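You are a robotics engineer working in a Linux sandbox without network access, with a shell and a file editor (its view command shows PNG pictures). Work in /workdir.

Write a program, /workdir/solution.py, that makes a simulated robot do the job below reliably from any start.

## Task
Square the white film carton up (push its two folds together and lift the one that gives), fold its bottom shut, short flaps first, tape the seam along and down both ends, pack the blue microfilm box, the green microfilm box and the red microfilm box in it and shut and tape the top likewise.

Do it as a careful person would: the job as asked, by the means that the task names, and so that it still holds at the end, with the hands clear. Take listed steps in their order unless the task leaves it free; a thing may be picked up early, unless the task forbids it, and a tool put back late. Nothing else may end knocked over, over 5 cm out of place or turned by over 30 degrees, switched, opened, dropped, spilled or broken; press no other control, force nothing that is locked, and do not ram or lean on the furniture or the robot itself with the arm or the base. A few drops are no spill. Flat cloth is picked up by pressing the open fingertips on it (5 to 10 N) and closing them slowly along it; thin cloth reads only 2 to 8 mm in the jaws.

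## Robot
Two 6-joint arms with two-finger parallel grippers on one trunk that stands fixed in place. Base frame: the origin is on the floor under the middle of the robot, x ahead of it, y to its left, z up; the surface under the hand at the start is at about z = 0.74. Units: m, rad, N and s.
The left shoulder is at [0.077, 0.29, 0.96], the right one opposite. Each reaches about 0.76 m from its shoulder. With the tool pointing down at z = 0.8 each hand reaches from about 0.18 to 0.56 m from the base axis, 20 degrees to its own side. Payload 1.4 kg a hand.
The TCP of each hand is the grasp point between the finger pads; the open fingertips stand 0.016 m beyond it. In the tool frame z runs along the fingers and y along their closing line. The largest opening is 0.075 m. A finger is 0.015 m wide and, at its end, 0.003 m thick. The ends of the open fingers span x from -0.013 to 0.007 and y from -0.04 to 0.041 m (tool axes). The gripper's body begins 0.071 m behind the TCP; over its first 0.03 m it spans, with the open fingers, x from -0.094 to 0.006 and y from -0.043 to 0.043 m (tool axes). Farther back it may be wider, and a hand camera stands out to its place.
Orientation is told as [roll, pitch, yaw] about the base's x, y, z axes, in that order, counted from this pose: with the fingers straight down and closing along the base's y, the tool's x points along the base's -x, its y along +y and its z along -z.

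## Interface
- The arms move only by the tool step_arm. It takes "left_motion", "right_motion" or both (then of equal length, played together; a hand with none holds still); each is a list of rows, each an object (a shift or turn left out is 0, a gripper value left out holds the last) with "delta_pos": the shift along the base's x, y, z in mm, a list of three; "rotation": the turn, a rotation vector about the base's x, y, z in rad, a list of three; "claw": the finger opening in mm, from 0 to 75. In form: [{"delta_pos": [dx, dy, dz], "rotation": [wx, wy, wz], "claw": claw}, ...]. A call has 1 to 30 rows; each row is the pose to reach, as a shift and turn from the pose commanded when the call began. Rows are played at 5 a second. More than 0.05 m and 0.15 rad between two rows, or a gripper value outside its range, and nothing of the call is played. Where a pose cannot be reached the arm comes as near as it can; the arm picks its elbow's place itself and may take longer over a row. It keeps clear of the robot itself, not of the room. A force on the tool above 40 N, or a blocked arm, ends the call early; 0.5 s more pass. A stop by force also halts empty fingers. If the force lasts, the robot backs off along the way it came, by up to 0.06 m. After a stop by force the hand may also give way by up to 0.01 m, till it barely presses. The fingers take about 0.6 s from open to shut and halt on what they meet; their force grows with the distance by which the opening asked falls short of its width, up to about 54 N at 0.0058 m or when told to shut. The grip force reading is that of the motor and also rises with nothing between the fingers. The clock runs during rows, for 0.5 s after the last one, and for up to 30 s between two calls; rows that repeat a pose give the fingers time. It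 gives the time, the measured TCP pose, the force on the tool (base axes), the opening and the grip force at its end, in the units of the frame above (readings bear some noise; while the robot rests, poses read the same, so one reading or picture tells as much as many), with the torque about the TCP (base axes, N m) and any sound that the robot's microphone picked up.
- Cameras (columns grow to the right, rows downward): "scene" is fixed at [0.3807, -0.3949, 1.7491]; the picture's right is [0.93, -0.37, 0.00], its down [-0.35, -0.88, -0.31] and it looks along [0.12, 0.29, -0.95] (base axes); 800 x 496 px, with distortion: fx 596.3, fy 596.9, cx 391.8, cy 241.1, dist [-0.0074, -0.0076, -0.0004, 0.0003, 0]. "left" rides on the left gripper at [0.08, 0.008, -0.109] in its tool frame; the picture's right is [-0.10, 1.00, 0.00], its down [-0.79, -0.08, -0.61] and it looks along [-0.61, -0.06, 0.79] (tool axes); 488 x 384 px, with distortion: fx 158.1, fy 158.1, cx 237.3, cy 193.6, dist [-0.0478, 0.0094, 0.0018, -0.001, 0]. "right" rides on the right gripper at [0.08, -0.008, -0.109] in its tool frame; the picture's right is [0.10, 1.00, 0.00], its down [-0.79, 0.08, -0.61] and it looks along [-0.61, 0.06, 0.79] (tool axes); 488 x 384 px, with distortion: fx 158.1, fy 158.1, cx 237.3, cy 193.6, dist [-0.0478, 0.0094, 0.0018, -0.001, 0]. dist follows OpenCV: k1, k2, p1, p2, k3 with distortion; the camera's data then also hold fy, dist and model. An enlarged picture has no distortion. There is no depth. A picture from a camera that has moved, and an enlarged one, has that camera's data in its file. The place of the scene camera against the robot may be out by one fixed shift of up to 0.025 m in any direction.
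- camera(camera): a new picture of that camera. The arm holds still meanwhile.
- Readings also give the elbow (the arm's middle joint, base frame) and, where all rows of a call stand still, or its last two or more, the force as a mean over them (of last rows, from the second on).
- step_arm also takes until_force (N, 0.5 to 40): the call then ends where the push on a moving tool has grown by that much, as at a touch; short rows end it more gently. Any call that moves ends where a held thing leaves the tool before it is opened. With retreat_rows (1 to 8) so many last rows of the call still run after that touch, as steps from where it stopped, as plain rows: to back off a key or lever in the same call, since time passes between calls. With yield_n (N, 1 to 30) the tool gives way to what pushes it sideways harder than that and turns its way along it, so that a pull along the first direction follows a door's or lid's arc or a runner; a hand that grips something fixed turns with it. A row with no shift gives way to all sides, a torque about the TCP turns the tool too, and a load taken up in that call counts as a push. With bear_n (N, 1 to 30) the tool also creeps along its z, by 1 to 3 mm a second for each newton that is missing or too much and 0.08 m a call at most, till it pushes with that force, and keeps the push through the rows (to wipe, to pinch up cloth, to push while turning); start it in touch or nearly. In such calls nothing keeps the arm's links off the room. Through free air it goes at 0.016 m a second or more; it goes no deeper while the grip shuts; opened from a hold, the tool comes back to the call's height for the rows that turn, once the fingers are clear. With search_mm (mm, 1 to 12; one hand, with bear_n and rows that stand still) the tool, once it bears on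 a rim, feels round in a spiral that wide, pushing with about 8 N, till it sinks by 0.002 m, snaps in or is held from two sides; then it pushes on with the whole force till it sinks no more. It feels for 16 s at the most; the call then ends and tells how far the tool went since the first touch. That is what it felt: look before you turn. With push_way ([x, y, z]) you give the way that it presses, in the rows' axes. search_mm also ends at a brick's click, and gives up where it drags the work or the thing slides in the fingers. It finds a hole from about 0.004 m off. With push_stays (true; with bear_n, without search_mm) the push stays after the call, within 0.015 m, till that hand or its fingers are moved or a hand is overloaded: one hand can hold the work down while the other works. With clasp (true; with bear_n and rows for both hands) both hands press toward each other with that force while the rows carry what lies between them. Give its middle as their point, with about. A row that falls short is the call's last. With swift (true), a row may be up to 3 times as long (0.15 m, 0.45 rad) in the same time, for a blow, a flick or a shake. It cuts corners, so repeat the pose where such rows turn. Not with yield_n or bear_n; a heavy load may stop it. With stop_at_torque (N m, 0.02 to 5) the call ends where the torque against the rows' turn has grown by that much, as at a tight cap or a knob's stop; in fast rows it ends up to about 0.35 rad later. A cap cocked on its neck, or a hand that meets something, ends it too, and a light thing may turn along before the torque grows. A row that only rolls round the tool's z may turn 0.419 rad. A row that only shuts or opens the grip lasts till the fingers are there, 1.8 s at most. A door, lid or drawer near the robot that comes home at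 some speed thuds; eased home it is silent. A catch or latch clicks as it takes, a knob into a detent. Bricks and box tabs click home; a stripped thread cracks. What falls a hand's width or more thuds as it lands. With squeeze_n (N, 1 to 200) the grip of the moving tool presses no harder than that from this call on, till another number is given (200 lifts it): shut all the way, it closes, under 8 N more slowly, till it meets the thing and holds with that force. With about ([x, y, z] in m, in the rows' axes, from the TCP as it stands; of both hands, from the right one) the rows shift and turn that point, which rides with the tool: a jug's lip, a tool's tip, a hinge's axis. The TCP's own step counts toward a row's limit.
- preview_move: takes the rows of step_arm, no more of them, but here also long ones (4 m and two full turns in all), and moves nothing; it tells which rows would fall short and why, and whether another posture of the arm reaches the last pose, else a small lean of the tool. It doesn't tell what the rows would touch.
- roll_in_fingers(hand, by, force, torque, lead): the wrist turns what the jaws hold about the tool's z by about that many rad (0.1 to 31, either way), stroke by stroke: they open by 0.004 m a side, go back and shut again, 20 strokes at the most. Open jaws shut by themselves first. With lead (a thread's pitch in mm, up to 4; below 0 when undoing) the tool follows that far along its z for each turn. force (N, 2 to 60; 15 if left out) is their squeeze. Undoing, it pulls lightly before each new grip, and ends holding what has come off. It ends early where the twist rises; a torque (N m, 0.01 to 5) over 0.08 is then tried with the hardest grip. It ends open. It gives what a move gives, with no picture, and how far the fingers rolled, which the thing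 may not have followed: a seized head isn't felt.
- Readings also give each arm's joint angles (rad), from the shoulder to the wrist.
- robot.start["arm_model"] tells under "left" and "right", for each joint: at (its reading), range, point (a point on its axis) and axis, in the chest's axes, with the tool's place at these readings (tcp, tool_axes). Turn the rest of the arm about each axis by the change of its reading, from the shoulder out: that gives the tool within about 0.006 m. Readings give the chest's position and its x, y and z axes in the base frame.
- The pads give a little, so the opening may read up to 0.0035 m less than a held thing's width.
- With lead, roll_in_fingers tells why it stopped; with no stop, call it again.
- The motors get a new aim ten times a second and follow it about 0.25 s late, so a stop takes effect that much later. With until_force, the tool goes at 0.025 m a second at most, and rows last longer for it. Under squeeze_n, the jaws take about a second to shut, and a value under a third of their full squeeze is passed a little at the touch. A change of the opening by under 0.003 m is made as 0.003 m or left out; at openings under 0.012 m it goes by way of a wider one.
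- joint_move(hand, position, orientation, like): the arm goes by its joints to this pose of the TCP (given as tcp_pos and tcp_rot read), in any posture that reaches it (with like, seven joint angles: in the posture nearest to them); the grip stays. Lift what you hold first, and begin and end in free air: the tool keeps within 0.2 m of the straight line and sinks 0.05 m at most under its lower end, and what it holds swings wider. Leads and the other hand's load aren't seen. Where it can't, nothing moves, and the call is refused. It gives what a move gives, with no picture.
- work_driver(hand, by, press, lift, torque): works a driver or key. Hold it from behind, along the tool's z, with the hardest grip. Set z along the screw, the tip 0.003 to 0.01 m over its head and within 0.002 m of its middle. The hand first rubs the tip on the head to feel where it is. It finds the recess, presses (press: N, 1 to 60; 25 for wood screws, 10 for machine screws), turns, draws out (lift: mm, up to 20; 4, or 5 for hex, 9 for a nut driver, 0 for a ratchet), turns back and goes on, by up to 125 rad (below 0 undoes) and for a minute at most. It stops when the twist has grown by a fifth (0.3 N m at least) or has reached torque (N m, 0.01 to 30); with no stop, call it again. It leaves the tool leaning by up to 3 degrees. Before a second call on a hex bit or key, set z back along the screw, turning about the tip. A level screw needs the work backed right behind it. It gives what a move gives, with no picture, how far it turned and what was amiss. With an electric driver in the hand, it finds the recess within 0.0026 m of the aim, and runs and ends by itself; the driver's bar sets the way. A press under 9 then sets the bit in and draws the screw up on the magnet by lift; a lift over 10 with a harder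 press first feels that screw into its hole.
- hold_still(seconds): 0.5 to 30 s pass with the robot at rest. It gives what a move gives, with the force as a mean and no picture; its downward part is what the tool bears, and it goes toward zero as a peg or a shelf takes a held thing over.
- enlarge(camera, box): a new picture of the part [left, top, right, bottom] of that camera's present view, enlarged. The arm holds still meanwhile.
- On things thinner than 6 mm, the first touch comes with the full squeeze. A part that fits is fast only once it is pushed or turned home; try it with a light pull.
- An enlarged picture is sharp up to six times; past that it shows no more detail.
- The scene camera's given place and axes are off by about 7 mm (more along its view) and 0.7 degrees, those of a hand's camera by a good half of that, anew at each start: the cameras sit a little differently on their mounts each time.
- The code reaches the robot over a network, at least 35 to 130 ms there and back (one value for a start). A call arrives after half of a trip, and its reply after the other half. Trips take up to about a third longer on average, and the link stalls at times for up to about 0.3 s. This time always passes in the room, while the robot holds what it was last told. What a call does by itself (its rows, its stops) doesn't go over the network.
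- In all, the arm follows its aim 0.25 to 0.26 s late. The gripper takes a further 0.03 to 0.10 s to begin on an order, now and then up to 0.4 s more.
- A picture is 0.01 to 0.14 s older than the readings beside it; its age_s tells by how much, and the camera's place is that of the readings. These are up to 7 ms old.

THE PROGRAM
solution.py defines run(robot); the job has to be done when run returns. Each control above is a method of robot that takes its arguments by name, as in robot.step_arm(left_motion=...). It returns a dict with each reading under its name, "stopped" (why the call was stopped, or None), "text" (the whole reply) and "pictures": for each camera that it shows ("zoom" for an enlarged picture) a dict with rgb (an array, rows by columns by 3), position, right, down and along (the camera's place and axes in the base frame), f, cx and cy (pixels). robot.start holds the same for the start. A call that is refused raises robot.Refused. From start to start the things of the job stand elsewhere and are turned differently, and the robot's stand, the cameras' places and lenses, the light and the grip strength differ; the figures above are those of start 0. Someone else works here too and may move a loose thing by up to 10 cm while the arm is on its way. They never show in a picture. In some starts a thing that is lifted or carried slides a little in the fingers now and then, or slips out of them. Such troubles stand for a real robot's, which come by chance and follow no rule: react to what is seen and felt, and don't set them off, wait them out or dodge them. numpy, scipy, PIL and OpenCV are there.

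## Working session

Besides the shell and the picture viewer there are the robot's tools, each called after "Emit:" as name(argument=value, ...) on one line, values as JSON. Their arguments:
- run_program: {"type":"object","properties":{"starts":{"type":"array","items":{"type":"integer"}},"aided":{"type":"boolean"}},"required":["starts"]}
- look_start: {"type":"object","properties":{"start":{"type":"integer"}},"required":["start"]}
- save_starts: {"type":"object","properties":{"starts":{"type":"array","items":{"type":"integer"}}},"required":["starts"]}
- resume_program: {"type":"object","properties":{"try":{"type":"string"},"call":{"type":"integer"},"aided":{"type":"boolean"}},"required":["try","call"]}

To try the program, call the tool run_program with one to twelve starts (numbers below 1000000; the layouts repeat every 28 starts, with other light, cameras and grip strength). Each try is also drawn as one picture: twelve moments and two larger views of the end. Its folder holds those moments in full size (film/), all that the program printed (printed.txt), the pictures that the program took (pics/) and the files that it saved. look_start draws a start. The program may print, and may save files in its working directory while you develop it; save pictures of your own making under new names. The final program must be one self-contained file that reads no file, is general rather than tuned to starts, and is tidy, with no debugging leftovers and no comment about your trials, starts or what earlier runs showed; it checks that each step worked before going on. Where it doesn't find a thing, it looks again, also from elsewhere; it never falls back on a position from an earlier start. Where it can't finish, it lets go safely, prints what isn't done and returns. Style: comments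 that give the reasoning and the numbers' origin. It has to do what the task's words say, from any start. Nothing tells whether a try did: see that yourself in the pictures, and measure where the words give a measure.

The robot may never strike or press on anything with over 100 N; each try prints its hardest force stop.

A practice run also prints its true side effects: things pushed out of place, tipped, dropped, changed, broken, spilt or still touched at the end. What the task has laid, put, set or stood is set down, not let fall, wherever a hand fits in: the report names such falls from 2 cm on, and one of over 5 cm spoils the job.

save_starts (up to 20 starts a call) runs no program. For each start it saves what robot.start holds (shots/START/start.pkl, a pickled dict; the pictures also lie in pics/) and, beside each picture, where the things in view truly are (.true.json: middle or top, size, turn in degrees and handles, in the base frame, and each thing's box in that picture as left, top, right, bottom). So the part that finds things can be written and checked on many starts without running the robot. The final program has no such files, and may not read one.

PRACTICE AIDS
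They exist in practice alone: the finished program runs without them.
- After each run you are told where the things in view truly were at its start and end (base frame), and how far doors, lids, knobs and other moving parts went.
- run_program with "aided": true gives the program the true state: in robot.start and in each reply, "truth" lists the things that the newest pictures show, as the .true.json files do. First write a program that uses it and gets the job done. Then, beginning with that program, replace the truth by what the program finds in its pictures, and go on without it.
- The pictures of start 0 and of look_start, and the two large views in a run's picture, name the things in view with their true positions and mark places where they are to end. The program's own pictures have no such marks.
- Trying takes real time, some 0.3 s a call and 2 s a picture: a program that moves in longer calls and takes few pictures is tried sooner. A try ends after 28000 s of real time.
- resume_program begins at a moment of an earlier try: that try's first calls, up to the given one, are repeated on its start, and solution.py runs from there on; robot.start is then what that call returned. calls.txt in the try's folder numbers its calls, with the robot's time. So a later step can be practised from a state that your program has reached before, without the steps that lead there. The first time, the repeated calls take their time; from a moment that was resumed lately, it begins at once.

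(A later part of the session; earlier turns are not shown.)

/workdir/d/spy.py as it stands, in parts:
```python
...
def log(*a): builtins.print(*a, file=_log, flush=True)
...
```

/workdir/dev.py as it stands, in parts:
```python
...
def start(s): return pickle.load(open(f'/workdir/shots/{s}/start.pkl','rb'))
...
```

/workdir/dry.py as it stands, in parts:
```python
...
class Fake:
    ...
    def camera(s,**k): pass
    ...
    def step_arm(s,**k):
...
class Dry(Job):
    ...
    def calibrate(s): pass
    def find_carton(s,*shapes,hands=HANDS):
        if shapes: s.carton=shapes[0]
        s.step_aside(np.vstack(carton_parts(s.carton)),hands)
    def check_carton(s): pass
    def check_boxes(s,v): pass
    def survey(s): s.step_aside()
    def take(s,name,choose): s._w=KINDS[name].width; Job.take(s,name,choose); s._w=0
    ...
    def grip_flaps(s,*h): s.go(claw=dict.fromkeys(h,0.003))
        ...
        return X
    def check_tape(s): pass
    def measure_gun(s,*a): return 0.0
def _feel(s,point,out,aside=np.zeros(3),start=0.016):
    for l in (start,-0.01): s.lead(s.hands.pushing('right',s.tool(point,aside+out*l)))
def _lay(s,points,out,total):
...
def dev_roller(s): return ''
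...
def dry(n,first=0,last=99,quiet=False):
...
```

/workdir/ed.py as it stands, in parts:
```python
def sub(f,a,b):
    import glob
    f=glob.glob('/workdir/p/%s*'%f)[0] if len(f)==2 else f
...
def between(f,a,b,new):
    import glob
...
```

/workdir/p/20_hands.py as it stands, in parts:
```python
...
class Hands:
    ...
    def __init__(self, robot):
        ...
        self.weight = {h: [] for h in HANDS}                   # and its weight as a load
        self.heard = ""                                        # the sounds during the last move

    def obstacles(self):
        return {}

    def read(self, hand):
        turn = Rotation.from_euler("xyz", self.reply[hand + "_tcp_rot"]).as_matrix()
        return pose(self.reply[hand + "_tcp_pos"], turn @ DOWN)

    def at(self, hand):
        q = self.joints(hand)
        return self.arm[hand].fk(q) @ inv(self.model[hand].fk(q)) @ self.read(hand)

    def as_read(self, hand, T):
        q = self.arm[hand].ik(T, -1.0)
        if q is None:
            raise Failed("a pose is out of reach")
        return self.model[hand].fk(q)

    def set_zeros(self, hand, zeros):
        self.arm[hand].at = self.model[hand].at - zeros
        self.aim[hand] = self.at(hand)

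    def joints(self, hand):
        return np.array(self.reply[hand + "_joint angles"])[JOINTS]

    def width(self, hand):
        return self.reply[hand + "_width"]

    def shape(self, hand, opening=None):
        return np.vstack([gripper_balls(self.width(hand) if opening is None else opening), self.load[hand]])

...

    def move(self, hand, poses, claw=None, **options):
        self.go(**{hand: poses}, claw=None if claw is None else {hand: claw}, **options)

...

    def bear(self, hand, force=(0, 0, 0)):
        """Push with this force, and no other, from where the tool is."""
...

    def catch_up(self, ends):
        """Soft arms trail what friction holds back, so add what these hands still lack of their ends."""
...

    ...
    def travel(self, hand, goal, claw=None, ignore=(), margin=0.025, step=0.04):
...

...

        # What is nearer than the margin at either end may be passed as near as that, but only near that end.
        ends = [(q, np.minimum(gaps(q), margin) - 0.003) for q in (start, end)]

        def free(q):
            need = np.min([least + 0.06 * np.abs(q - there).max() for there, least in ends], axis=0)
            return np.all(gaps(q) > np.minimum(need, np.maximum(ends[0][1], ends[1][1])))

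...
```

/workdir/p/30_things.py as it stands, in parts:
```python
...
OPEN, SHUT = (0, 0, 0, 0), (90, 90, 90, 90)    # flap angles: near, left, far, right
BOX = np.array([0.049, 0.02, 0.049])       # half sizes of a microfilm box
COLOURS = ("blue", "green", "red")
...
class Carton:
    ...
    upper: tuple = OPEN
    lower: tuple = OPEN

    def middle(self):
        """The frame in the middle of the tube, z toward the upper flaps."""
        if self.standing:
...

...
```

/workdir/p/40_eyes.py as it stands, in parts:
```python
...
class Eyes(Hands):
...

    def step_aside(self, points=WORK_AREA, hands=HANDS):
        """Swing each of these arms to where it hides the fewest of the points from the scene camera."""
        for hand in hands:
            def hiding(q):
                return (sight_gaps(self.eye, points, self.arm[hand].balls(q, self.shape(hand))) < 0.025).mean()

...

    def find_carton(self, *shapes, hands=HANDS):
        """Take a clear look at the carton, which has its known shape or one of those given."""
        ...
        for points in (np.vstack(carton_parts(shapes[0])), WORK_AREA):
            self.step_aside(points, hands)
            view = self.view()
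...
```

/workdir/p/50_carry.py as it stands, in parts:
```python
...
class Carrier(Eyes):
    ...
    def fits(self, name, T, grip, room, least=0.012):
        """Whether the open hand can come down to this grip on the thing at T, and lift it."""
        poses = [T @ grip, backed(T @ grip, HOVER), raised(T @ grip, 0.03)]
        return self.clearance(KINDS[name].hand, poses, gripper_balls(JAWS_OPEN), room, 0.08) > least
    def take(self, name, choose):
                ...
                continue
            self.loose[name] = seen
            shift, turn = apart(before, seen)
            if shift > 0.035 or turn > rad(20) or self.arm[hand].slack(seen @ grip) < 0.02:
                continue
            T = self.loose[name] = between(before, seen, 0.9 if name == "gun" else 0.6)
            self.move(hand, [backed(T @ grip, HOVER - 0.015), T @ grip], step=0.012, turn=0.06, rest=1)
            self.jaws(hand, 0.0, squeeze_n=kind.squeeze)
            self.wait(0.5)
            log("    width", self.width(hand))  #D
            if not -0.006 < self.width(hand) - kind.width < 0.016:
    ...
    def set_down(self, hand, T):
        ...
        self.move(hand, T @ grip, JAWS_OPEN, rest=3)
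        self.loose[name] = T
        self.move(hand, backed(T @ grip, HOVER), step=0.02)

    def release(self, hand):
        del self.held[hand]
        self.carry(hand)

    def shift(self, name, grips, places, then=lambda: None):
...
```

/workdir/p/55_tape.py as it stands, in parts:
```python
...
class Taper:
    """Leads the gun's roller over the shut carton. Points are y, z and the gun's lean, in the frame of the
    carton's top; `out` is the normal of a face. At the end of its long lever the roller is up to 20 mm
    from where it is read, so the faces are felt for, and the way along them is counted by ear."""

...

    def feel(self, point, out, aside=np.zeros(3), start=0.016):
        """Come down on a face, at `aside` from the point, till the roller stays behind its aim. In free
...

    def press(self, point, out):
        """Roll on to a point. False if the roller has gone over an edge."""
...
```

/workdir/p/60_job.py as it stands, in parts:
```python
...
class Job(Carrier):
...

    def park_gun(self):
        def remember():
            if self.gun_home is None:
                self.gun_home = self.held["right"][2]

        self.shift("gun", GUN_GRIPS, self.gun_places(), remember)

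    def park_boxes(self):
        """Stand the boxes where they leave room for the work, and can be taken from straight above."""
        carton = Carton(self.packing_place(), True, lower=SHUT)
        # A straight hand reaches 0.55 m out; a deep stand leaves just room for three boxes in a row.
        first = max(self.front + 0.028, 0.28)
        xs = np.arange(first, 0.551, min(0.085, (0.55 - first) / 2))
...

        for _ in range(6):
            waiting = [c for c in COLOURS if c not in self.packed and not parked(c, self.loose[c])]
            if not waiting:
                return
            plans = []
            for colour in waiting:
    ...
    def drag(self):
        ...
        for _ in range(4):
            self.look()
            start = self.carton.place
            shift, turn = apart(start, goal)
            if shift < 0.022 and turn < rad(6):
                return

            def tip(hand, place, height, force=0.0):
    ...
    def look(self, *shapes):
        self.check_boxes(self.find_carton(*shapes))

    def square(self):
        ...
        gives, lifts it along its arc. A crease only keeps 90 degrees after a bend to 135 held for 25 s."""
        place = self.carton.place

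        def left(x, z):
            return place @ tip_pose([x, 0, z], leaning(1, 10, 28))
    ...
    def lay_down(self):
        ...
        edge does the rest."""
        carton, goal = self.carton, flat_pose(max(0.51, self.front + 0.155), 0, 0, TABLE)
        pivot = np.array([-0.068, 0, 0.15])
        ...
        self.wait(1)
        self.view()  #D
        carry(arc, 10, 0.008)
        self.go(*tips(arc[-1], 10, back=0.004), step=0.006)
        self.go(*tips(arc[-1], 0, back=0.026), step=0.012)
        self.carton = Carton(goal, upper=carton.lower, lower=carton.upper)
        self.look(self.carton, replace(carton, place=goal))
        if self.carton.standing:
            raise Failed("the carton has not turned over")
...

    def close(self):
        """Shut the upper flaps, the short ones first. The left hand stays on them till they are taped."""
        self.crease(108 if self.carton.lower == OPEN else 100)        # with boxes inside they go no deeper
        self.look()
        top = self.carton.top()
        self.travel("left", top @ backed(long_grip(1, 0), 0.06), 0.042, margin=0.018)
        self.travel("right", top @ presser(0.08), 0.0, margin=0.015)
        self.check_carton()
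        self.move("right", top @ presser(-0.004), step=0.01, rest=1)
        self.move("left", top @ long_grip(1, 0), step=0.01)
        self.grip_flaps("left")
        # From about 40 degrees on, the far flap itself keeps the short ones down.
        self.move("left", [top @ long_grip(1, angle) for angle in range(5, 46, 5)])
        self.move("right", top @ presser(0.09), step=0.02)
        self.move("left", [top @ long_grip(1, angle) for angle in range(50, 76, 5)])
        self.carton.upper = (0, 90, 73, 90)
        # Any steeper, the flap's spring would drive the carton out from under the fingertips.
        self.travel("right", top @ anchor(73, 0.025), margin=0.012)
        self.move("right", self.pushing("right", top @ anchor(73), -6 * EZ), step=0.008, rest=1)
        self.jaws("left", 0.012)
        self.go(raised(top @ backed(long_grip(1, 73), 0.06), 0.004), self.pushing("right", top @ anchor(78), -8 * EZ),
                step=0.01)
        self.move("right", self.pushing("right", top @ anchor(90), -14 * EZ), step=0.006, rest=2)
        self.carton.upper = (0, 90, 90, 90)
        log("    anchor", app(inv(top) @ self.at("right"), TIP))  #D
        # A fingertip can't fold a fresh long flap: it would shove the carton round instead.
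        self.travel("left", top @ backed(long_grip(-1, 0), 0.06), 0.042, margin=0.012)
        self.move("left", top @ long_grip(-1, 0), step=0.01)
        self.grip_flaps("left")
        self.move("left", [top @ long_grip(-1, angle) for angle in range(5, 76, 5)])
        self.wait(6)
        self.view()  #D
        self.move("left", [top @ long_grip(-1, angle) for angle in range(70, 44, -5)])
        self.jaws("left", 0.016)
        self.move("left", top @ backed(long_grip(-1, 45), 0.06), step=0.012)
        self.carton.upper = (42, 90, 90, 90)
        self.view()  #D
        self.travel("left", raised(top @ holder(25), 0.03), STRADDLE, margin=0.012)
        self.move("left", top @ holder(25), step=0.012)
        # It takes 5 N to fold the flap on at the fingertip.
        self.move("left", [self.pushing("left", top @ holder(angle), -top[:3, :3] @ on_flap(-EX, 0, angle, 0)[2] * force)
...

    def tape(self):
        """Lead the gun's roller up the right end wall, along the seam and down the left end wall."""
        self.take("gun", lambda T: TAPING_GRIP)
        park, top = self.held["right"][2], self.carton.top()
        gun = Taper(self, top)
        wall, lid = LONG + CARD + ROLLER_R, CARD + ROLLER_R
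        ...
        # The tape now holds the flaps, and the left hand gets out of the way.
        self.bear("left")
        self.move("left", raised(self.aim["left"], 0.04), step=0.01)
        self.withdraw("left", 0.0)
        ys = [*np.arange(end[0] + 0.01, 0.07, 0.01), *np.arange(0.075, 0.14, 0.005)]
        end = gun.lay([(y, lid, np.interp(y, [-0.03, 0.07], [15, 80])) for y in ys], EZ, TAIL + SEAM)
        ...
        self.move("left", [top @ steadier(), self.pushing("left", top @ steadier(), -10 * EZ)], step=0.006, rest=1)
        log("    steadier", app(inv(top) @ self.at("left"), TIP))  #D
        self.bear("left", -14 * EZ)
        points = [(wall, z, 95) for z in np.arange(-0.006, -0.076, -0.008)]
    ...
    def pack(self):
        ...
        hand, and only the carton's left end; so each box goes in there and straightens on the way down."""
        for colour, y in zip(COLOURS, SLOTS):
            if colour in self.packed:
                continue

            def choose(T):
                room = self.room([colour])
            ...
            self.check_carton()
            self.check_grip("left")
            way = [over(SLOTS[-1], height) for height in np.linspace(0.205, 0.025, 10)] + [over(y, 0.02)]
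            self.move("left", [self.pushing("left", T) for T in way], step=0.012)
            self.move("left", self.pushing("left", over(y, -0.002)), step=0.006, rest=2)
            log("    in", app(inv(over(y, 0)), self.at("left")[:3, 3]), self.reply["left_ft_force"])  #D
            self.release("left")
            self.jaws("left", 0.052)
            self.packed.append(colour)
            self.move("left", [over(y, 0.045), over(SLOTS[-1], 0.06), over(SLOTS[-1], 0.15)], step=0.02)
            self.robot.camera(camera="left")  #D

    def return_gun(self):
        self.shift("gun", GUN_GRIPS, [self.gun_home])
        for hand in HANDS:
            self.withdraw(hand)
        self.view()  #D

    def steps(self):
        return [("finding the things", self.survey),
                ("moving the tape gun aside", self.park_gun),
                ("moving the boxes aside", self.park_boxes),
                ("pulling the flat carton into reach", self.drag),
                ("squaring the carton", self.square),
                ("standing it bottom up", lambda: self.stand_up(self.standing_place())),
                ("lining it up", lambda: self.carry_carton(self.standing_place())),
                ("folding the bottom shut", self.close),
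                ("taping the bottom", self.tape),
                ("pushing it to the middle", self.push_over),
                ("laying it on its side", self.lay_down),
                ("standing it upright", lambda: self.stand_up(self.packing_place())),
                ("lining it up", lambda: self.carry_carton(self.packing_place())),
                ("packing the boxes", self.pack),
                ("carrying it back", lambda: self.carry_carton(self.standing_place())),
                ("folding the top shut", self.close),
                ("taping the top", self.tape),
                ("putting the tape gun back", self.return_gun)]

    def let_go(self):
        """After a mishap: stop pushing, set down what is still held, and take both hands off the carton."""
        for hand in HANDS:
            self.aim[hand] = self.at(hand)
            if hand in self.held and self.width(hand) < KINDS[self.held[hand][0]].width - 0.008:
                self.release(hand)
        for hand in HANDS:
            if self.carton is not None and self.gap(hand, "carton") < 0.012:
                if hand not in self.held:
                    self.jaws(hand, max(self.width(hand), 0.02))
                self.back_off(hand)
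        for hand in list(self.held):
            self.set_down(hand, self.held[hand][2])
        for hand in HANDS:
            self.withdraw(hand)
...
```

View /workdir/v/a.jpg

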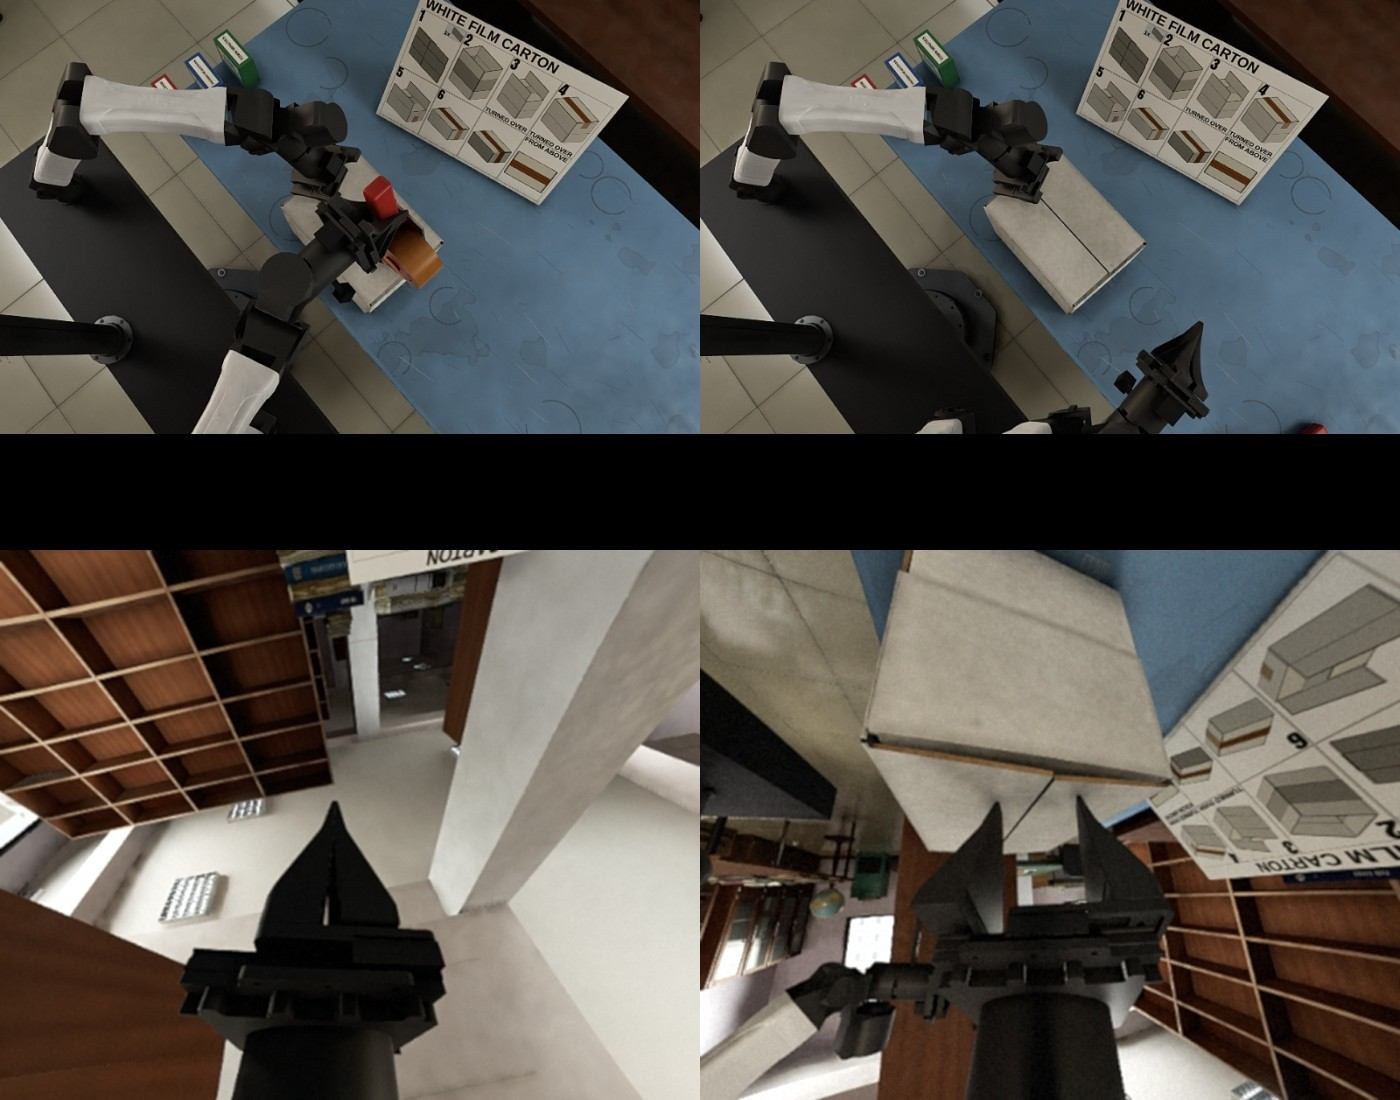

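```bash
cd /workdir && cp -r p p_bak087 && python3 - <<'E'
from ed import *
# ---- hands: stops, pressing hands, refusing bad goals
sub('20','''        self.heard = ""                                        # the sounds during the last move
''','''        self.pressing = set()                                  # hands that stay where they bear on something
        self.heard = ""                                        # the sounds during the last move
''')
between('20','''        self.heard = ""
        while rows:''','''    def move(self, hand''','''        self.heard = ""
        while rows:
            resting = {h: self.told[h] for h in HANDS if h not in ways}
            why = self.play(rows[:30], claw, options)
            self.aim.update({h: self.at(h) for h in goals})
            if why is None:
                rows = rows[30:]
                continue
            for h, T in resting.items():           # a stop makes the other hand let up, too
                self.play([{h: between(self.told[h], T, f)} for f in (0.25, 0.5, 0.75, 1)], {}, {})
            if "left the tool" not in why or any(len(self.load[h]) for h in ways):
                raise Failed("a move was cut short: " + why)
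            # A flap sliding off an empty hand counts as a lost load, too; that move simply goes on.
            rows = rows[int(re.search(r"row (\\d+)", why).group(1)) - 1:]
            rows = [{h: between(self.told[h], rows[0][h], f) for h in ways} for f in (0.33, 0.67)] + rows
        self.aim.update({h: goals[h][-1] for h in goals})

    def play(self, rows, claw, options):
        """One call of the robot; returns why it was cut short, or None."""
        motion = {h + "_motion": [{"delta_pos": (1e3 * (row[h][:3, 3] - self.told[h][:3, 3])).tolist(),
                                   "rotation": rotvec(row[h][:3, :3] @ self.told[h][:3, :3].T).tolist(),
                                   **({"claw": 1e3 * claw[h]} if h in claw else {})} for row in rows]
                  for h in rows[0]}
        self.reply = self.robot.step_arm(**motion, **options)
        self.heard += str(self.reply.get("heard", ""))
        why = self.reply["stopped"] or ("out of reach" if "out of reach" in self.reply["text"] else None)
        # After a stop the robot counts on from where the tools are.
        self.told.update(rows[-1] if why is None else {h: self.read(h) for h in HANDS})
        return why

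''')
between('20','''    def bear(self''','''    def catch_up''','''    def bear(self, hand, force):
        """Push with this force, and no other, from where the tool is, and stay there."""
        self.move(hand, self.pushing(hand, self.at(hand), force), step=0.008, rest=1)
        self.pressing.add(hand)

    def let_up(self, hand):
        self.pressing.discard(hand)
        self.move(hand, self.at(hand), step=0.008, rest=1)
        self.move(hand, raised(self.aim[hand], 0.04), step=0.01)

''')
sub('20','''        def free(q):
''','''        if ends[1][1].min() < -0.012:
            log("    goal", dict(zip(room.names + ["arm"], gaps(end).round(3))))  #D
            raise Failed("the %s arm has no room at its goal" % hand)

        def free(q):
''')
sub('20','''        ends = [(q, np.minimum(gaps(q), margin) - 0.003) for q in (start, end)]

''','''        ends = [(q, np.minimum(gaps(q), margin) - 0.003) for q in (start, end)]
''')
# ---- eyes
sub('40','''    def step_aside(self, points=WORK_AREA, hands=HANDS):
        """Swing each of these arms to where it hides the fewest of the points from the scene camera."""
        for hand in hands:
''','''    def step_aside(self, points=WORK_AREA):
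        """Swing each free arm to where it hides the fewest of the points from the scene camera."""
        for hand in [h for h in HANDS if h not in self.pressing]:
''')
sub('40','''        for hand in HANDS:
            for T in self.postures(hand, empty):
                self.travel(hand, T, 0.0)
                self.wait(0.5)
                posture = hand, self.joints(hand), self.read(hand)
                pixel = find_tips(self.view(), empty, self.read(hand))
                if pixel is not None:
                    sightings.tips.append((posture, pixel))
                with suppress(Failed):
                    sightings.add_outline(self.view(hand), posture)
            self.step_aside(hands=[hand])
''','''        for hand in HANDS:
            self.withdraw(OTHER[hand])
            for T in self.postures(hand, empty):
                with suppress(Failed):         # a posture that can't be reached or shows nothing is left out
                    self.travel(hand, T, 0.0)
                    self.wait(0.5)
                    posture = hand, self.joints(hand), self.read(hand)
                    pixel = find_tips(self.view(), empty, self.read(hand))
                    if pixel is not None:
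                        sightings.tips.append((posture, pixel))
                    sightings.add_outline(self.view(hand), posture)
        self.step_aside()
''')
sub('40','def find_carton(self, *shapes, hands=HANDS):','def find_carton(self, *shapes):')
sub('40','self.step_aside(points, hands)','self.step_aside(points)')
# ---- carry
sub('50','''            self.loose[name] = seen
            shift, turn = apart(before, seen)
            if shift > 0.035 or turn > rad(20) or self.arm[hand].slack(seen @ grip) < 0.02:
                continue
            T = self.loose[name] = between(before, seen, 0.9 if name == "gun" else 0.6)
''','''            shift, turn = apart(before, seen)
            if shift > 0.035 or turn > rad(20):
                self.loose[name] = seen
                continue
            T = self.loose[name] = between(before, seen, 0.9 if name == "gun" else 0.6)
            if not all(self.arm[hand].ik(P) is not None for P in (T @ grip, raised(T @ grip, 0.034))):
                continue
''')
sub('50','poses = [T @ grip, backed(T @ grip, HOVER), raised(T @ grip, 0.03)]','poses = [T @ grip, backed(T @ grip, HOVER), raised(T @ grip, 0.035)]')
sub('50','''        self.loose[name] = T
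        self.move(hand, backed(T @ grip, HOVER), step=0.02)
''','''        self.loose[name] = T
        self.move(hand, backed(T @ grip, HOVER), step=0.02)
        seen = spot(self.view(hand), name, T)
        log("    set", name, xy_yaw(T), seen is not None and xy_yaw(seen))  #D
        if seen is None or apart(seen, T)[0] > 0.025 or apart(seen, T)[1] > rad(15):
            self.find(name)
''')
# ---- taping
sub('55','''At the end of its long lever the roller is up to 20 mm
    from where it is read,''','''At the end of its long lever the roller is up to 10 mm
    from where it is read,''')
between('55','''    def feel(self''','''    def press(self''','''    def feel(self, point, out, start=0.016):
        """Come down on a face till the roller stays behind its aim. In free air it trails by 4 mm at most."""
        for lift in np.arange(start, -0.035, -0.005):
            self.lead(self.aim(point, out, lift))
            height = self.height(point, out)
            if height > lift + 0.007:
                self.offset += out * height
                log("    felt", dev_roller(self))  #D
                return
        raise Failed("the roller does not meet the carton")

''')
E
grep -n "goal\b" p/20_hands.py | head; python3 - <<'E'
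import re,glob
for d in sorted(glob.glob('/workdir/runs/*')):
    pass
print(open('/workdir/runs/087_start6/log.txt').read()[-5200:])
E
```

```text
164:    def travel(self, hand, goal, claw=None, ignore=(), margin=0.025, step=0.04):
167:        goal = self.pushing(hand, goal)
168:        start, end = arm.ik(self.aim[hand], -0.01), arm.ik(goal, 0.0)
183:            log("    goal", dict(zip(room.names + ["arm"], gaps(end).round(3))))  #D
184:            raise Failed("the %s arm has no room at its goal" % hand)
] 30
== 7 folding the bottom shut t=364 cpu=29
    check 0.0 0.0 0
    carton [ 0.432 -0.158  0.032] 90.0 True 0.62 0.01
    check 0.0 0.0 0
    carton [ 0.435 -0.154  0.012] 90.0 True 0.68 0.11
    check 0.002 0.01 54
    flap 0.0031
    anchor [ 0.031 -0.078  0.002]
    flap 0.0028
    holder [0.004 0.089 0.003]
    carton [ 0.435 -0.156 -0.008] 90.0 True 0.73 0.0
    holder [0.001 0.091 0.001]
    C [0.345, -0.154, 0.884] yaw -90.0 tilt 90 bab=90 bat=3 frb=90 leb=90 lew=90 rib=90 | b [0.415, 0.353, 0.789] 90 | g [0.329, 0.358, 0.789] 90 | r [0.499, 0.357, 0.789] 97 | G [0.366, -0.667, 0.769] 30
== 8 taping the bottom t=517 cpu=32
    take gun [ 0.363 -0.67   0.524] [ 0.36  -0.669  0.553]
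    width 0.0217
    check 0.001 0.01 23
      roller [ -2. -70.  30.] [0. 0. 0.]  
      roller [ -3. -69.  25.] [0. 0. 0.]  
      roller [ -3. -70.  20.] [0. 0. 0.]  
      roller [ -2. -69.  16.] [0. 0. 0.]  
      roller [  3. -68.  16.] [0. 0. 0.]  
      roller [  7. -67.  16.] [0. 0. 0.]  
    felt TRUE [  2. -64.  16.] carton [-3.  2.] 0
      roller [ -0. -70.  40.] [ 0.  0. -0.]  
      roller [  -1. -152.  -51.] [ 0.  0. -0.]  
      roller [  -2. -147.  -50.] [ 0.  0. -0.]  
      roller [  -3. -141.  -52.] [ 0.  0. -0.]  
      roller [  -1. -138.  -51.] [ 0.  0. -0.]  
      roller [   1. -138.  -52.] [ 0.  0. -0.]  
      roller [   2. -137.  -53.] [ 0.  0. -0.]  
    felt TRUE [  -4. -137.  -59.] carton [-3.  2.] 0
      roller [  -3. -133.  -52.] [ 0. -1. -0.]  
      563.6 heard: rip
      roller [  -3. -135.  -47.] [ 0.  2. -0.] rip TRUE [  -9. -134.  -53.] carton [-3.  2.] 0
      roller [  -2. -135.  -41.] [ 0.  3. -0.]  
      roller [  -2. -136.  -35.] [ 0.  3. -0.]  
      567.4 heard: rip
      roller [  -2. -136.  -29.] [ 0.  3. -0.] rip TRUE [  -8. -136.  -36.] carton [-3.  2.] 0
      roller [  -2. -136.  -23.] [ 0.  4. -0.]  
      roller [  -2. -136.  -17.] [ 0.  3. -0.]  
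      roller [  -2. -136.  -13.] [ 0.  3. -0.]  
      572.4 heard: rip
      roller [  -2. -136.   -6.] [ 0.  3. -0.] rip TRUE [  -8. -136.  -13.] carton [-3.  2.] 0
      roller [   3. -104.   21.] [ 0.  3. -0.]  
      584.4 heard: rip
      roller [   4. -105.   19.] [ 0.  3. -0.] rip TRUE [  -3. -101.   16.] carton [-3.  2.] 0
      585.7 heard: rip
      roller [   0. -100.   16.] [0. 3. 3.] rip TRUE [ -7. -98.  15.] carton [-3.  2.] 0
      roller [  1. -92.  16.] [0. 3. 3.]  
      roller [  1. -82.  16.] [0. 3. 3.]  
      597.0 heard: rip
      roller [ -0. -74.  16.] [0. 3. 3.] rip TRUE [ -6. -73.  16.] carton [-3.  2.] 0
      roller [ -1. -64.  16.] [0. 3. 3.]  
      600.1 heard: rip
      roller [ -1. -55.  16.] [0. 3. 3.] rip TRUE [ -7. -55.  16.] carton [-3.  2.] 0
      roller [ -1. -45.  16.] [0. 3. 3.]  
      603.0 heard: rip
      roller [ -1. -35.  16.] [0. 3. 3.] rip TRUE [ -7. -35.  16.] carton [-3.  2.] 0
      roller [ -1. -24.  15.] [0. 3. 3.]  
      607.6 heard: rip
      roller [ -2. -17.  15.] [0. 3. 3.] rip TRUE [-10. -18.  15.] carton [-3.  2.] 0
      roller [-2. -5. 16.] [0. 3. 2.]  
      612.2 heard: rip
      roller [-2.  5. 16.] [0. 3. 2.] rip TRUE [-9.  4. 14.] carton [-3.  2.] 0
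      roller [-2. 15. 15.] [0. 3. 2.]  
      616.7 heard: rip
      roller [-2. 27. 15.] [0. 3. 1.] rip TRUE [-8. 25. 14.] carton [-4.  2.] 0
      roller [-2. 36. 15.] [0. 3. 0.]  
      620.9 heard: rip
      roller [-2. 48. 16.] [ 0.  3. -0.] rip TRUE [-10.  43.  16.] carton [-4.  2.] 0
      roller [-1. 58. 16.] [ 0.  3. -1.]  
      625.3 heard: rip
      roller [-1. 73. 15.] [ 0.  3. -1.] rip TRUE [-10.  70.  14.] carton [-4.  2.] 0
      roller [-1. 78. 16.] [ 0.  3. -2.]  
      roller [-1. 83. 16.] [ 0.  3. -2.]  
      628.7 heard: rip
      roller [-1. 88. 16.] [ 0.  3. -2.] rip TRUE [-8. 85. 15.] carton [-4.  2.] 0
      roller [-0. 93. 16.] [ 0.  3. -1.]  
      roller [-1. 99. 16.] [ 0.  3. -1.]  
      roller [ -0. 103.  16.] [ 0.  3. -1.]  
      633.3 heard: rip
      roller [ -0. 109.  16.] [ 0.  3. -1.] rip TRUE [ -8. 106.  13.] carton [-4.  2.] 0
    steadier [-0.019  0.063  0.003]
      roller [ -1. 151.  -9.] [ 0.  3. -1.]  
      roller [ -1. 146. -11.] [ 0.  3. -1.]  
      roller [ -2. 141. -10.] [ 0.  3. -1.]  
      652.3 heard: rip
      roller [  0. 138. -11.] [ 0.  3. -1.] rip TRUE [-11. 137. -15.] carton [-3.  2.] 0
      roller [  5. 138. -10.] [ 0.  3. -1.]  
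      roller [  8. 136. -10.] [ 0.  3. -1.]  
    felt TRUE [ -3. 137. -13.] carton [-2. -0.] 0
      roller [  1. 135.  -8.] [ 0.  3. -1.]  
      roller [  1. 135. -14.] [ 0.  2. -1.]  
      658.2 heard: rip
      roller [  0. 135. -20.] [ 0.  1. -1.] rip TRUE [-11. 137. -22.] carton [-2. -2.] 0
      roller [ -0. 135. -29.] [ 0. -0. -1.]  
      660.8 heard: rip
      roller [ -1. 136. -36.] [ 0. -2. -1.] rip TRUE [-13. 137. -39.] carton [-2. -4.] 0
      roller [ -4. 133. -41.] [ 0. -2. -1.]  
      roller [ -1. 186. -34.] [ 0. -2. -1.]  
      686.2 heard: snap
    carton [ 0.435 -0.166 -0.013] 90.0 True 1.0 0.0
    C [0.346, -0.163, 0.884] yaw -90.0 tilt 90 bab=90 frb=90 leb=90 lew=90 rib=90 | b [0.415, 0.353, 0.789] 90 | g [0.329, 0.358, 0.789] 90 | r [0.499, 0.357, 0.789] 97 | G [0.368, -0.663, 0.769] 33
```

```bash
cd /workdir && python3 - <<'E'
from ed import *
sub('30','''    lower: tuple = OPEN

''','''    lower: tuple = OPEN
    taped: bool = False                    # whether tape holds the upper flaps down

''')
sub('60','''        place = self.carton.place

        def left(x, z):''','''        self.drag()
        place = self.carton.place

        def left(x, z):''')
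sub('60','''        start = self.carton.place
        goal = flat_pose(self.standing_place()[0, 3], 0, 0, TABLE)
''','''        start = self.carton.place
        goal = flat_pose(start[0, 3], 0, 0, TABLE)
        if start[1, 3] > -0.025:
            return
''')
sub('60','''        carton, goal = self.carton, flat_pose(max(0.51''','''        self.push_over()
        carton, goal = self.carton, flat_pose(max(0.51''')
between('60','''    def close(self):''','''    def tape(self):''','''    def close(self):
        """Shut the upper flaps, the short ones first. The left hand stays on them till they are taped."""
        if self.carton.upper == OPEN:
            self.carry_carton(self.standing_place())
        if self.carton.upper[1] < 50:
            self.crease(108 if self.carton.lower == OPEN else 100)        # with boxes inside they go no deeper
        self.look()
        top = self.carton.top()
        if not self.carton.taped:
            self.fold_far_flap(top)
            if self.carton.upper[0] < 20:
                self.crease_near_flap(top)
        self.hold_lid(top)

    def check_down(self, hand, top):
        """The fingertips are as low as the lid only if the flap under them is shut."""
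        tip = app(inv(top) @ self.at(hand), TIP)
        log("    down", hand, tip)  #D
        if not -0.008 < tip[2] < CARD + 0.008:
            raise Failed("a long flap is not shut")

    def fold_far_flap(self, top):
        """The left hand folds it over the short flaps, and the right one takes over and keeps it down."""
        near, _, far, _ = self.carton.upper
        self.travel("left", top @ backed(long_grip(1, far), 0.06), 0.042, margin=0.018)
        if far < 35:                           # from there on, the far flap itself keeps the short ones down
            self.travel("right", top @ presser(0.08), 0.0, margin=0.015)
            self.check_carton()
            self.move("right", top @ presser(-0.004), step=0.01, rest=1)
        self.move("left", top @ long_grip(1, far), step=0.01)
        self.grip_flaps("left")
        if far < 35:
            self.move("left", [top @ long_grip(1, angle) for angle in range(5, 46, 5)])
            self.move("right", top @ presser(0.09), step=0.02)
        self.move("left", [top @ long_grip(1, angle) for angle in range(50, 76, 5)])
        self.carton.upper = (near, 90, 73, 90)
        # Any steeper, the flap's spring would drive the carton out from under the fingertips.
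        self.travel("right", top @ anchor(73, 0.025), 0.0, margin=0.012)
        self.move("right", self.pushing("right", top @ anchor(73), -6 * EZ), step=0.008, rest=1)
        self.jaws("left", 0.012)
        self.go(raised(top @ backed(long_grip(1, 73), 0.06), 0.004), self.pushing("right", top @ anchor(78), -8 * EZ),
                step=0.01)
        self.move("right", self.pushing("right", top @ anchor(90), -14 * EZ), step=0.006, rest=2)
        self.carton.upper = (near, 90, 90, 90)
        self.check_down("right", top)

    def crease_near_flap(self, top):
        """A fingertip can't fold a fresh long flap: it would shove the carton round instead."""
        self.travel("left", top @ backed(long_grip(-1, 0), 0.06), 0.042, margin=0.012)
        self.move("left", top @ long_grip(-1, 0), step=0.01)
        self.grip_flaps("left")
        self.move("left", [top @ long_grip(-1, angle) for angle in range(5, 76, 5)])
        self.wait(6)
        self.move("left", [top @ long_grip(-1, angle) for angle in range(70, 44, -5)])
        self.jaws("left", 0.016)
        self.move("left", top @ backed(long_grip(-1, 45), 0.06), step=0.012)
        self.carton.upper = (SPRUNG, 90, 90, 90)

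    def hold_lid(self, top):
        """One left fingertip folds the near flap down, which takes 5 N; the other lands on the far one."""
        if self.carton.taped:
            self.travel("left", top @ holder(90, 0.03), STRADDLE, margin=0.012)
            way = [(90, 0), (90, 12)]
        else:
            self.travel("left", raised(top @ holder(25), 0.03), STRADDLE, margin=0.012)
            way = [(25, 0), (36, 2), *((angle, 4.5) for angle in range(45, 91, 5)), (90, 12)]
        self.move("left", [self.pushing("left", top @ holder(angle), -force * top[:3, :3] @ on_flap(-EX, 0, angle, 0)[2])
                           for angle, force in way], step=0.008, rest=2)
        self.check_down("left", top)
        self.bear("left", -15 * EZ)
        self.carton.upper = SHUT
        if not self.carton.taped:
            self.let_up("right")
            self.bear("left", -15 * EZ)
        self.find_carton()
        self.check_down("left", self.carton.top())

''')
sub('60','''        self.take("gun", lambda T: TAPING_GRIP)
        park, top = self.held["right"][2], self.carton.top()
''','''        self.park_gun()
        if "left" not in self.pressing:
            self.close()
        self.take("gun", lambda T: TAPING_GRIP)
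        park, top = self.held["right"][2], self.carton.top()
''')
sub('60','''        self.bear("left")
        self.move("left", raised(self.aim["left"], 0.04), step=0.01)
        self.withdraw("left", 0.0)
''','''        self.carton.taped = True
        self.let_up("left")
        self.withdraw("left", 0.0)
''')
sub('60','''        log("    steadier", app(inv(top) @ self.at("left"), TIP))  #D
''','''        self.check_down("left", top)
''')
sub('60','''        self.view()  #D
        self.bear("left")
        self.move("left", top @ steadier(0.025), step=0.01)
        self.withdraw("left")
        self.set_down("right", park)
        self.look()
''','''        self.let_up("left")
        self.withdraw("left")
        self.set_down("right", park)
        view = self.look()
        seam = view.px(app(self.carton.top(), [(0, y, CARD) for y in np.linspace(-0.11, 0.11, 23)])).astype(int)
        covered = grown(view.colour["orange"], 3)[seam[:, 1], seam[:, 0]].mean()
        log("    covered", covered)  #D
        if covered < 0.85:
            raise Failed("the tape does not cover the seam")
''')
sub('60','''        self.check_boxes(self.find_carton(*shapes))
''','''        view = self.find_carton(*shapes)
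        self.check_boxes(view)
        return view
''')
between('60','''    def park_gun(self):''','''    def park_boxes''','''    def park_gun(self):
        def remember():
            if self.gun_home is None:
                self.gun_home = self.held["right"][2]

        if "gun" not in self.loose:
            self.find("gun")
        places = self.gun_places()
        if self.gun_home is None or not any(np.less(apart(self.loose["gun"], T), (0.025, rad(10))).all() for T in places):
            self.shift("gun", GUN_GRIPS, places, remember)

''')
sub('60','''        for _ in range(6):
            waiting = [c''','''        for _ in range(6):
            for colour in COLOURS:
                if colour not in self.packed and colour not in self.loose:
                    self.find(colour)
            waiting = [c''')
sub('60','''        for colour, y in zip(COLOURS, SLOTS):
            if colour in self.packed:
                continue
''','''        for colour, y in zip(COLOURS, SLOTS):
            if colour in self.packed:
                continue
            self.carry_carton(self.packing_place())
''')
sub('60','''            self.release("left")
            self.jaws("left", 0.052)
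''','''            self.check_grip("left")
            if apart(self.at("left"), over(y, 0))[0] > 0.015:
                raise Failed("the %s box does not go down into the carton" % colour)
            self.release("left")
            self.jaws("left", 0.052)
''')
sub('60','''            self.robot.camera(camera="left")  #D
''','''        self.look()
''')
between('60','''    def return_gun(self):''',None,'''    def return_gun(self):
        for _ in range(3):
            if "gun" in self.loose and np.less(apart(self.loose["gun"], self.gun_home), (0.02, rad(12))).all():
                for hand in HANDS:
                    self.withdraw(hand)
                return
            self.shift("gun", GUN_GRIPS, [self.gun_home])
        raise Failed("the tape gun is not back in its place")

    def steps(self):
        return [("finding the things", self.survey),
                ("moving the tape gun aside", self.park_gun),
                ("moving the boxes aside", self.park_boxes),
                ("squaring the carton", self.square),
                ("standing it bottom up", lambda: self.stand_up(self.standing_place())),
                ("folding the bottom shut", self.close),
                ("taping the bottom", self.tape),
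                ("laying the carton on its side", self.lay_down),
                ("standing it upright", lambda: self.stand_up(self.packing_place())),
                ("packing the boxes", self.pack),
                ("folding the top shut", self.close),
                ("taping the top", self.tape),
                ("putting the tape gun back", self.return_gun)]

    def free_hand(self, hand):
        """Take a hand off whatever it touches, and set down what it still holds."""
        if hand in self.held and self.width(hand) < KINDS[self.held[hand][0]].width - 0.008:
            self.release(hand)
        if hand in self.pressing:
            self.let_up(hand)
        elif self.gap(hand, "") < 0.015:
            self.move(hand, self.pushing(hand, self.at(hand)), step=0.01)
            if hand not in self.held:
                self.jaws(hand, min(self.width(hand) + 0.02, JAWS_OPEN))
            self.back_off(hand)

    def let_go(self, keep_lid=False):
        """After a mishap: free both hands and bring them out of the way. The left one may stay on the lid."""
        hands = [h for h in HANDS[::-1] if not (keep_lid and h in self.pressing and not self.carton.taped)]
        for hand in hands:
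            with suppress(Failed, self.robot.Refused):
                self.free_hand(hand)
        if "left" in hands and self.carton is not None and self.carton.upper[2] > SPRUNG and not self.carton.taped:
            self.carton.upper = (min(self.carton.upper[0], SPRUNG), 87, SPRUNG, 87)
        for hand in hands:
            with suppress(Failed, self.robot.Refused):
                if hand in self.held:
                    self.set_down(hand, self.held[hand][2])
                self.withdraw(hand)

    def attempt(self, name, step):
        """Do a step; after a mishap let go, look again and go on from what is there, up to four times."""
        for count in range(4):
            try:
                if count:
                    self.let_go(keep_lid=count == 1)
                    if self.calibrated:
                        self.look()
                if self.gun_home is not None and "left" not in self.pressing:
                    self.park_boxes()
                step()
                return True
            except (Failed, self.robot.Refused) as trouble:
                print("Trouble with %s: %s." % (name, trouble))
                log("    TROUBLE", name, trouble)  #D
                self.view()  #D
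        return False


def run(robot):
    job = Job(robot)
    steps = job.steps()
    for k, (name, step) in enumerate(steps):
        if not job.attempt(name, step):
            job.let_go()
            if job.gun_home is not None and step != job.return_gun:
                with suppress(Failed, robot.Refused):
                    job.return_gun()
                    steps.pop()
            print("Not done: %s." % "; ".join(name for name, _ in steps[k:]))
            return
    print("The carton is packed, shut and taped.")
''')
sub('30','''BOX = np.array''','''SPRUNG = 42                                # where a long flap that has been shut springs back to
BOX = np.array''')
E
sed -i 's/def find_carton(s,\*shapes,hands=HANDS):/def find_carton(s,*shapes):/; s/s.step_aside(np.vstack(carton_parts(s.carton)),hands)/s.step_aside(np.vstack(carton_parts(s.carton))); return s/' dry.py
python3 - <<'E'
from ed import *
sub('/workdir/dry.py',"    def check_tape(s): pass\n","    colour={'orange':np.ones((9,9),bool)}\n    def px(s,p): return np.zeros((3,2))\n")
sub('/workdir/dry.py',"""def _feel(s,point,out,aside=np.zeros(3),start=0.016):
    for l in (start,-0.01): s.lead(s.hands.pushing('right',s.tool(point,aside+out*l)))""","""def _feel(s,point,out,start=0.016):
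    for l in (start,-0.01): s.lead(s.aim(point,out,l))""")
E
OMP_NUM_THREADS=1 python3 dry.py 3 2>&1 | cut -c1-220
```

```text
3 0 finding the things t=6 cpu=0.2 (99, None) (3, 4) arms 356 {} 
3 1 moving the tape gun as t=25 cpu=0.4 (99, None) (5, 4) arms 532 {} 
3 2 moving the boxes aside t=77 cpu=3.3 (9, 4) (99, None) arms 432 {} 
3 3 squaring the carton t=177 cpu=2.6 (3, 4) (4, 4) arms 41 {} 
3 4 standing it bottom up t=205 cpu=0.8 (20, 4) (4, 4) arms 154 {'l:carton': 10} 
3 5 folding the bottom shu t=293 cpu=2.4 (12, 5) (4, 4) arms 42 {'l:carton': -9, 'r:carton': -13} FAILED a long flap is not shut
```

```bash
cd /workdir && python3 - <<'E'
from ed import *
sub('/workdir/dry.py',"    def check_carton(s): pass\n","    def check_carton(s): pass\n    def check_down(s,*a): pass\n")
E
OMP_NUM_THREADS=1 V= python3 dry.py 3 5 2>&1 | cut -c1-220; (Q=1 OMP_NUM_THREADS=1 python3 dry.py 0,1,2,4,5,6,7,8,9,10,11,12,13 2>&1 | grep -i "fail\|error" | cut -c1-220) & (Q=1 OMP_NUM_THREADS=1 python3 dry.py 14,15,16,17,18,19,20,21,22,23,24,25,26,27 2>&1 | grep -i "fail\|error" | cut -c1-220); wait
```

```text
3 5 folding the bottom shu t=332 cpu=3.2 (12, 5) (4, 4) arms 42 {'l:carton': -9, 'r:carton': -13} 
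3 6 taping the bottom t=494 cpu=3.1 (18, 4) (5, 4) arms 20 {} 
3 7 laying the carton on i t=539 cpu=1.1 (9, 5) (4, 4) arms 219 {'r:carton': -22} 
3 8 standing it upright t=569 cpu=1.1 (7, 3) (4, 4) arms 310 {} 
3 9 packing the boxes t=652 cpu=2.3 (6, 4) (99, None) arms 338 {'l:carton': -1} 
3 10 folding the top shut t=801 cpu=3.1 (6, 4) (4, 4) arms 42 {'l:carton': -5, 'r:carton': -13} 
3 11 taping the top t=967 cpu=3.3 (21, 4) (4, 4) arms 27 {} 
3 12 putting the tape gun b t=987 cpu=0.4 (21, 4) (5, 4) arms 503 {} 
1 6 taping the bottom t=401 cpu=1.5 (16, 4) (4, 4) arms 127 {} FAILED the left arm has no room at its goal
```

```bash
cd /workdir && V=1 OMP_NUM_THREADS=1 python3 dry.py 1 6 6 2>&1 | grep -v roller | tail -8 | cut -c1-900
```

```text
    take green [0.625 0.081 0.646] [0.625 0.081 0.646]
    width 0.04
    set green [0.478 0.33  1.571] [0.478 0.33  1.571]
    levels -0.011182758557919848 -0.007989573195059108
    take gun [ 0.438 -0.65   0.524] [ 0.438 -0.65   0.524]
    width 0.022
    goal {'table': np.float64(0.191), 'stand': np.float64(0.175), 'shoulders': np.float64(0.07), 'trunk': np.float64(0.141), 'red 0': np.float64(0.281), 'blue 0': np.float64(0.397), 'green 0': np.float64(0.336), 'leaflet sheet': np.float64(0.384), 'leaflet foot': np.float64(0.387), 'carton wall 0': np.float64(0.065), 'carton flap 0 1': np.float64(0.021), 'carton flap 0 -1': np.float64(0.154), 'carton wall 1': np.float64(0.061), 'carton flap 1 1': np.float64(0.025), 'carton flap 1 -1': np.float64(0.147), 'carton wall 2': np.float64(0.102), 'carton flap 2 1': np.float64(0.03), 'carton flap 2 -1': np.float64(0.176), 'carton wall 3': np.float64(0.181), 'carton flap 3 1': np.float64(0.098), 'carton flap 3 -1': np.float64(0.227), 'arm': np.float64(-0.016)}
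1 6 taping the bottom t=401 cpu=1.9 (16, 4) (4, 4) arms 127 {} FAILED the left arm has no room at its goal
```

```bash
cd /workdir && sed -i 's/if ends\[1\]\[1\].min() < -0.012:/if ends[1][1].min() < -0.025:/' p/20_hands.py && python3 - <<'E'
import pickle
L=pickle.load(open('/workdir/layouts0.pkl','rb'))
print({n:round(l['front'],3) for n,l in L.items()})
E
(for e in 0.2 0.33; do E=$e OMP_NUM_THREADS=1 python3 dry.py 2 6 11 2>&1 | grep taping | cut -c1-220; done) & (for e in 0.35 0.38; do E=$e OMP_NUM_THREADS=1 python3 dry.py 1 6 11 2>&1 | grep taping | cut -c1-220; done); wait
```

```text
{0: np.float64(0.334), 1: np.float64(0.378), 2: np.float64(0.31), 3: np.float64(0.173), 4: np.float64(0.181), 5: np.float64(0.205), 6: np.float64(0.299), 7: np.float64(0.194), 8: np.float64(0.206), 9: np.float64(0.346), 10: np.float64(0.309), 11: np.float64(0.253), 12: np.float64(0.186), 13: np.float64(0.337), 14: np.float64(0.311), 15: np.float64(0.196), 16: np.float64(0.177), 17: np.float64(0.261), 18: np.float64(0.322), 19: np.float64(0.298), 20: np.float64(0.254), 21: np.float64(0.176), 22: np.float64(0.238), 23: np.float64(0.309), 24: np.float64(0.237), 25: np.float64(0.307), 26: np.float64(0.192), 27: np.float64(0.321)}
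1 6 taping the bottom t=452 cpu=3.8 (17, 4) (13, 4) arms 18 {} 
1 11 taping the top t=911 cpu=3.3 (21, 4) (17, 4) arms 30 {} 
2 6 taping the bottom t=492 cpu=3.3 (18, 4) (5, 4) arms 20 {} 
2 11 taping the top t=964 cpu=3.1 (21, 4) (5, 4) arms 26 {} 
1 6 taping the bottom t=464 cpu=3.4 (14, 4) (4, 4) arms 4 {} 
1 11 taping the top t=928 cpu=3.3 (20, 4) (4, 4) arms 38 {} 
2 6 taping the bottom t=490 cpu=3.5 (18, 4) (4, 4) arms 20 {} 
2 11 taping the top t=961 cpu=3.1 (21, 4) (4, 4) arms 26 {} 
```

```bash
cd /workdir && cat > st2.py <<'E'
exec(open('dev.py').read())
from scipy.optimize import differential_evolution as de
def st(p,lift=0):
    heading=rot(EZ,rad(p[0])); R=axes(heading@rot(EY,-rad(p[1]))@-EZ,-heading[:,0])@rot(EZ,rad(p[2]))
    return tip_pose([p[3],p[4],CARD+lift],R)
wall,lid=LONG+CARD+ROLLER_R,CARD+ROLLER_R
GB=np.vstack([gripper_balls(0.022),np.c_[app(inv(TAPING_GRIP),GUN_BALLS[:,:3]),GUN_BALLS[:,3]]]); LB=gripper_balls(0)
def setup(x,low,y=-0.16,yaw=3):
    top=Carton(flat_pose(x,y,rad(yaw),TABLE),True,upper=SHUT,lower=low).top()
    pts=[(0.11,lid,80),(0.11,lid+.012,85),(wall+.016,lid+.008,90),(wall+.016,-0.006,95),(wall,-0.006,95),(wall,-0.03,95),(wall,-0.05,95),(wall+.004,-0.045,68),(wall+.035,-0.045,70),(wall+.05,-0.035,72)]
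    Rb=[]
    for p in pts:
        T=top@gun_at(*p)@TAPING_GRIP; q=A['right'].ik(T,-1); Rb.append(A['right'].balls(q,GB) if q is not None else None)
    return top,Rb
def gaps(p,top,Rb):
    T=top@st(p); q=A['left'].ik(T,0.08)
    if q is None or A['left'].ik(top@st(p,0.04),0.05) is None: return np.array([-1.])
    B=A['left'].balls(q,LB); return np.array([ball_gap(B,b) if b is not None else 9 for b in Rb])
p0=[-42,32,-26,-0.018,0.062]
if __name__=='__main__':
  for x in (0.43,0.45,0.465,0.48):
    for low in (OPEN,SHUT):
        top,Rb=setup(x,low); print(x,low[0],(1e3*gaps(p0,top,Rb)).round())
  for x in (0.43,0.48):
    top,Rb=setup(x,OPEN); Rb=[np.vstack(Rb)[::2]]
    r=de(lambda p:-gaps(p,top,Rb).min(),[(-120,60),(0,32),(-180,180),(-0.06,0.06),(-0.09,0.09)],seed=1,maxiter=25,popsize=12,polish=False,x0=p0)
    print(x,r.x,-r.fun,(1e3*gaps(r.x,*setup(x,OPEN))).round())
E
OMP_NUM_THREADS=1 timeout 500 python3 st2.py
```

```text
0.43 0 [11.  6. 29. 54. 45. 58. 59. 32. 35. 35.]
0.43 90 [11.  6. 29. 54. 45. 58. 65. 37. 57. 62.]
0.45 0 [11.  6. 29. 54. 45. 58. 63. 35. 39. 42.]
0.45 90 [11.  6. 29. 54. 45. 58. 68. 37. 62. 68.]
0.465 0 [11.  6. 29. 54. 45. 58. 67. 35. 42. 36.]
0.465 90 [11.  6. 29. 54. 45. 58. 68. 37. 65. 72.]
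0.48 0 [11.  6. 29. 54. 45. 58. 68. 31. 35. 28.]
0.48 90 [11.  6. 29. 54. 45. 58. 68. 37. 68. 72.]
0.43 [-44.86   31.256 -15.632  -0.058   0.046] 0.03728567453717211 [35. 38. 48. 48. 47. 41. 38. 39. 45. 47.]
0.48 [-45.24   31.015  -8.855  -0.057   0.053] 0.03796570915913259 [35. 38. 47. 53. 47. 45. 43. 42. 44. 40.]
```

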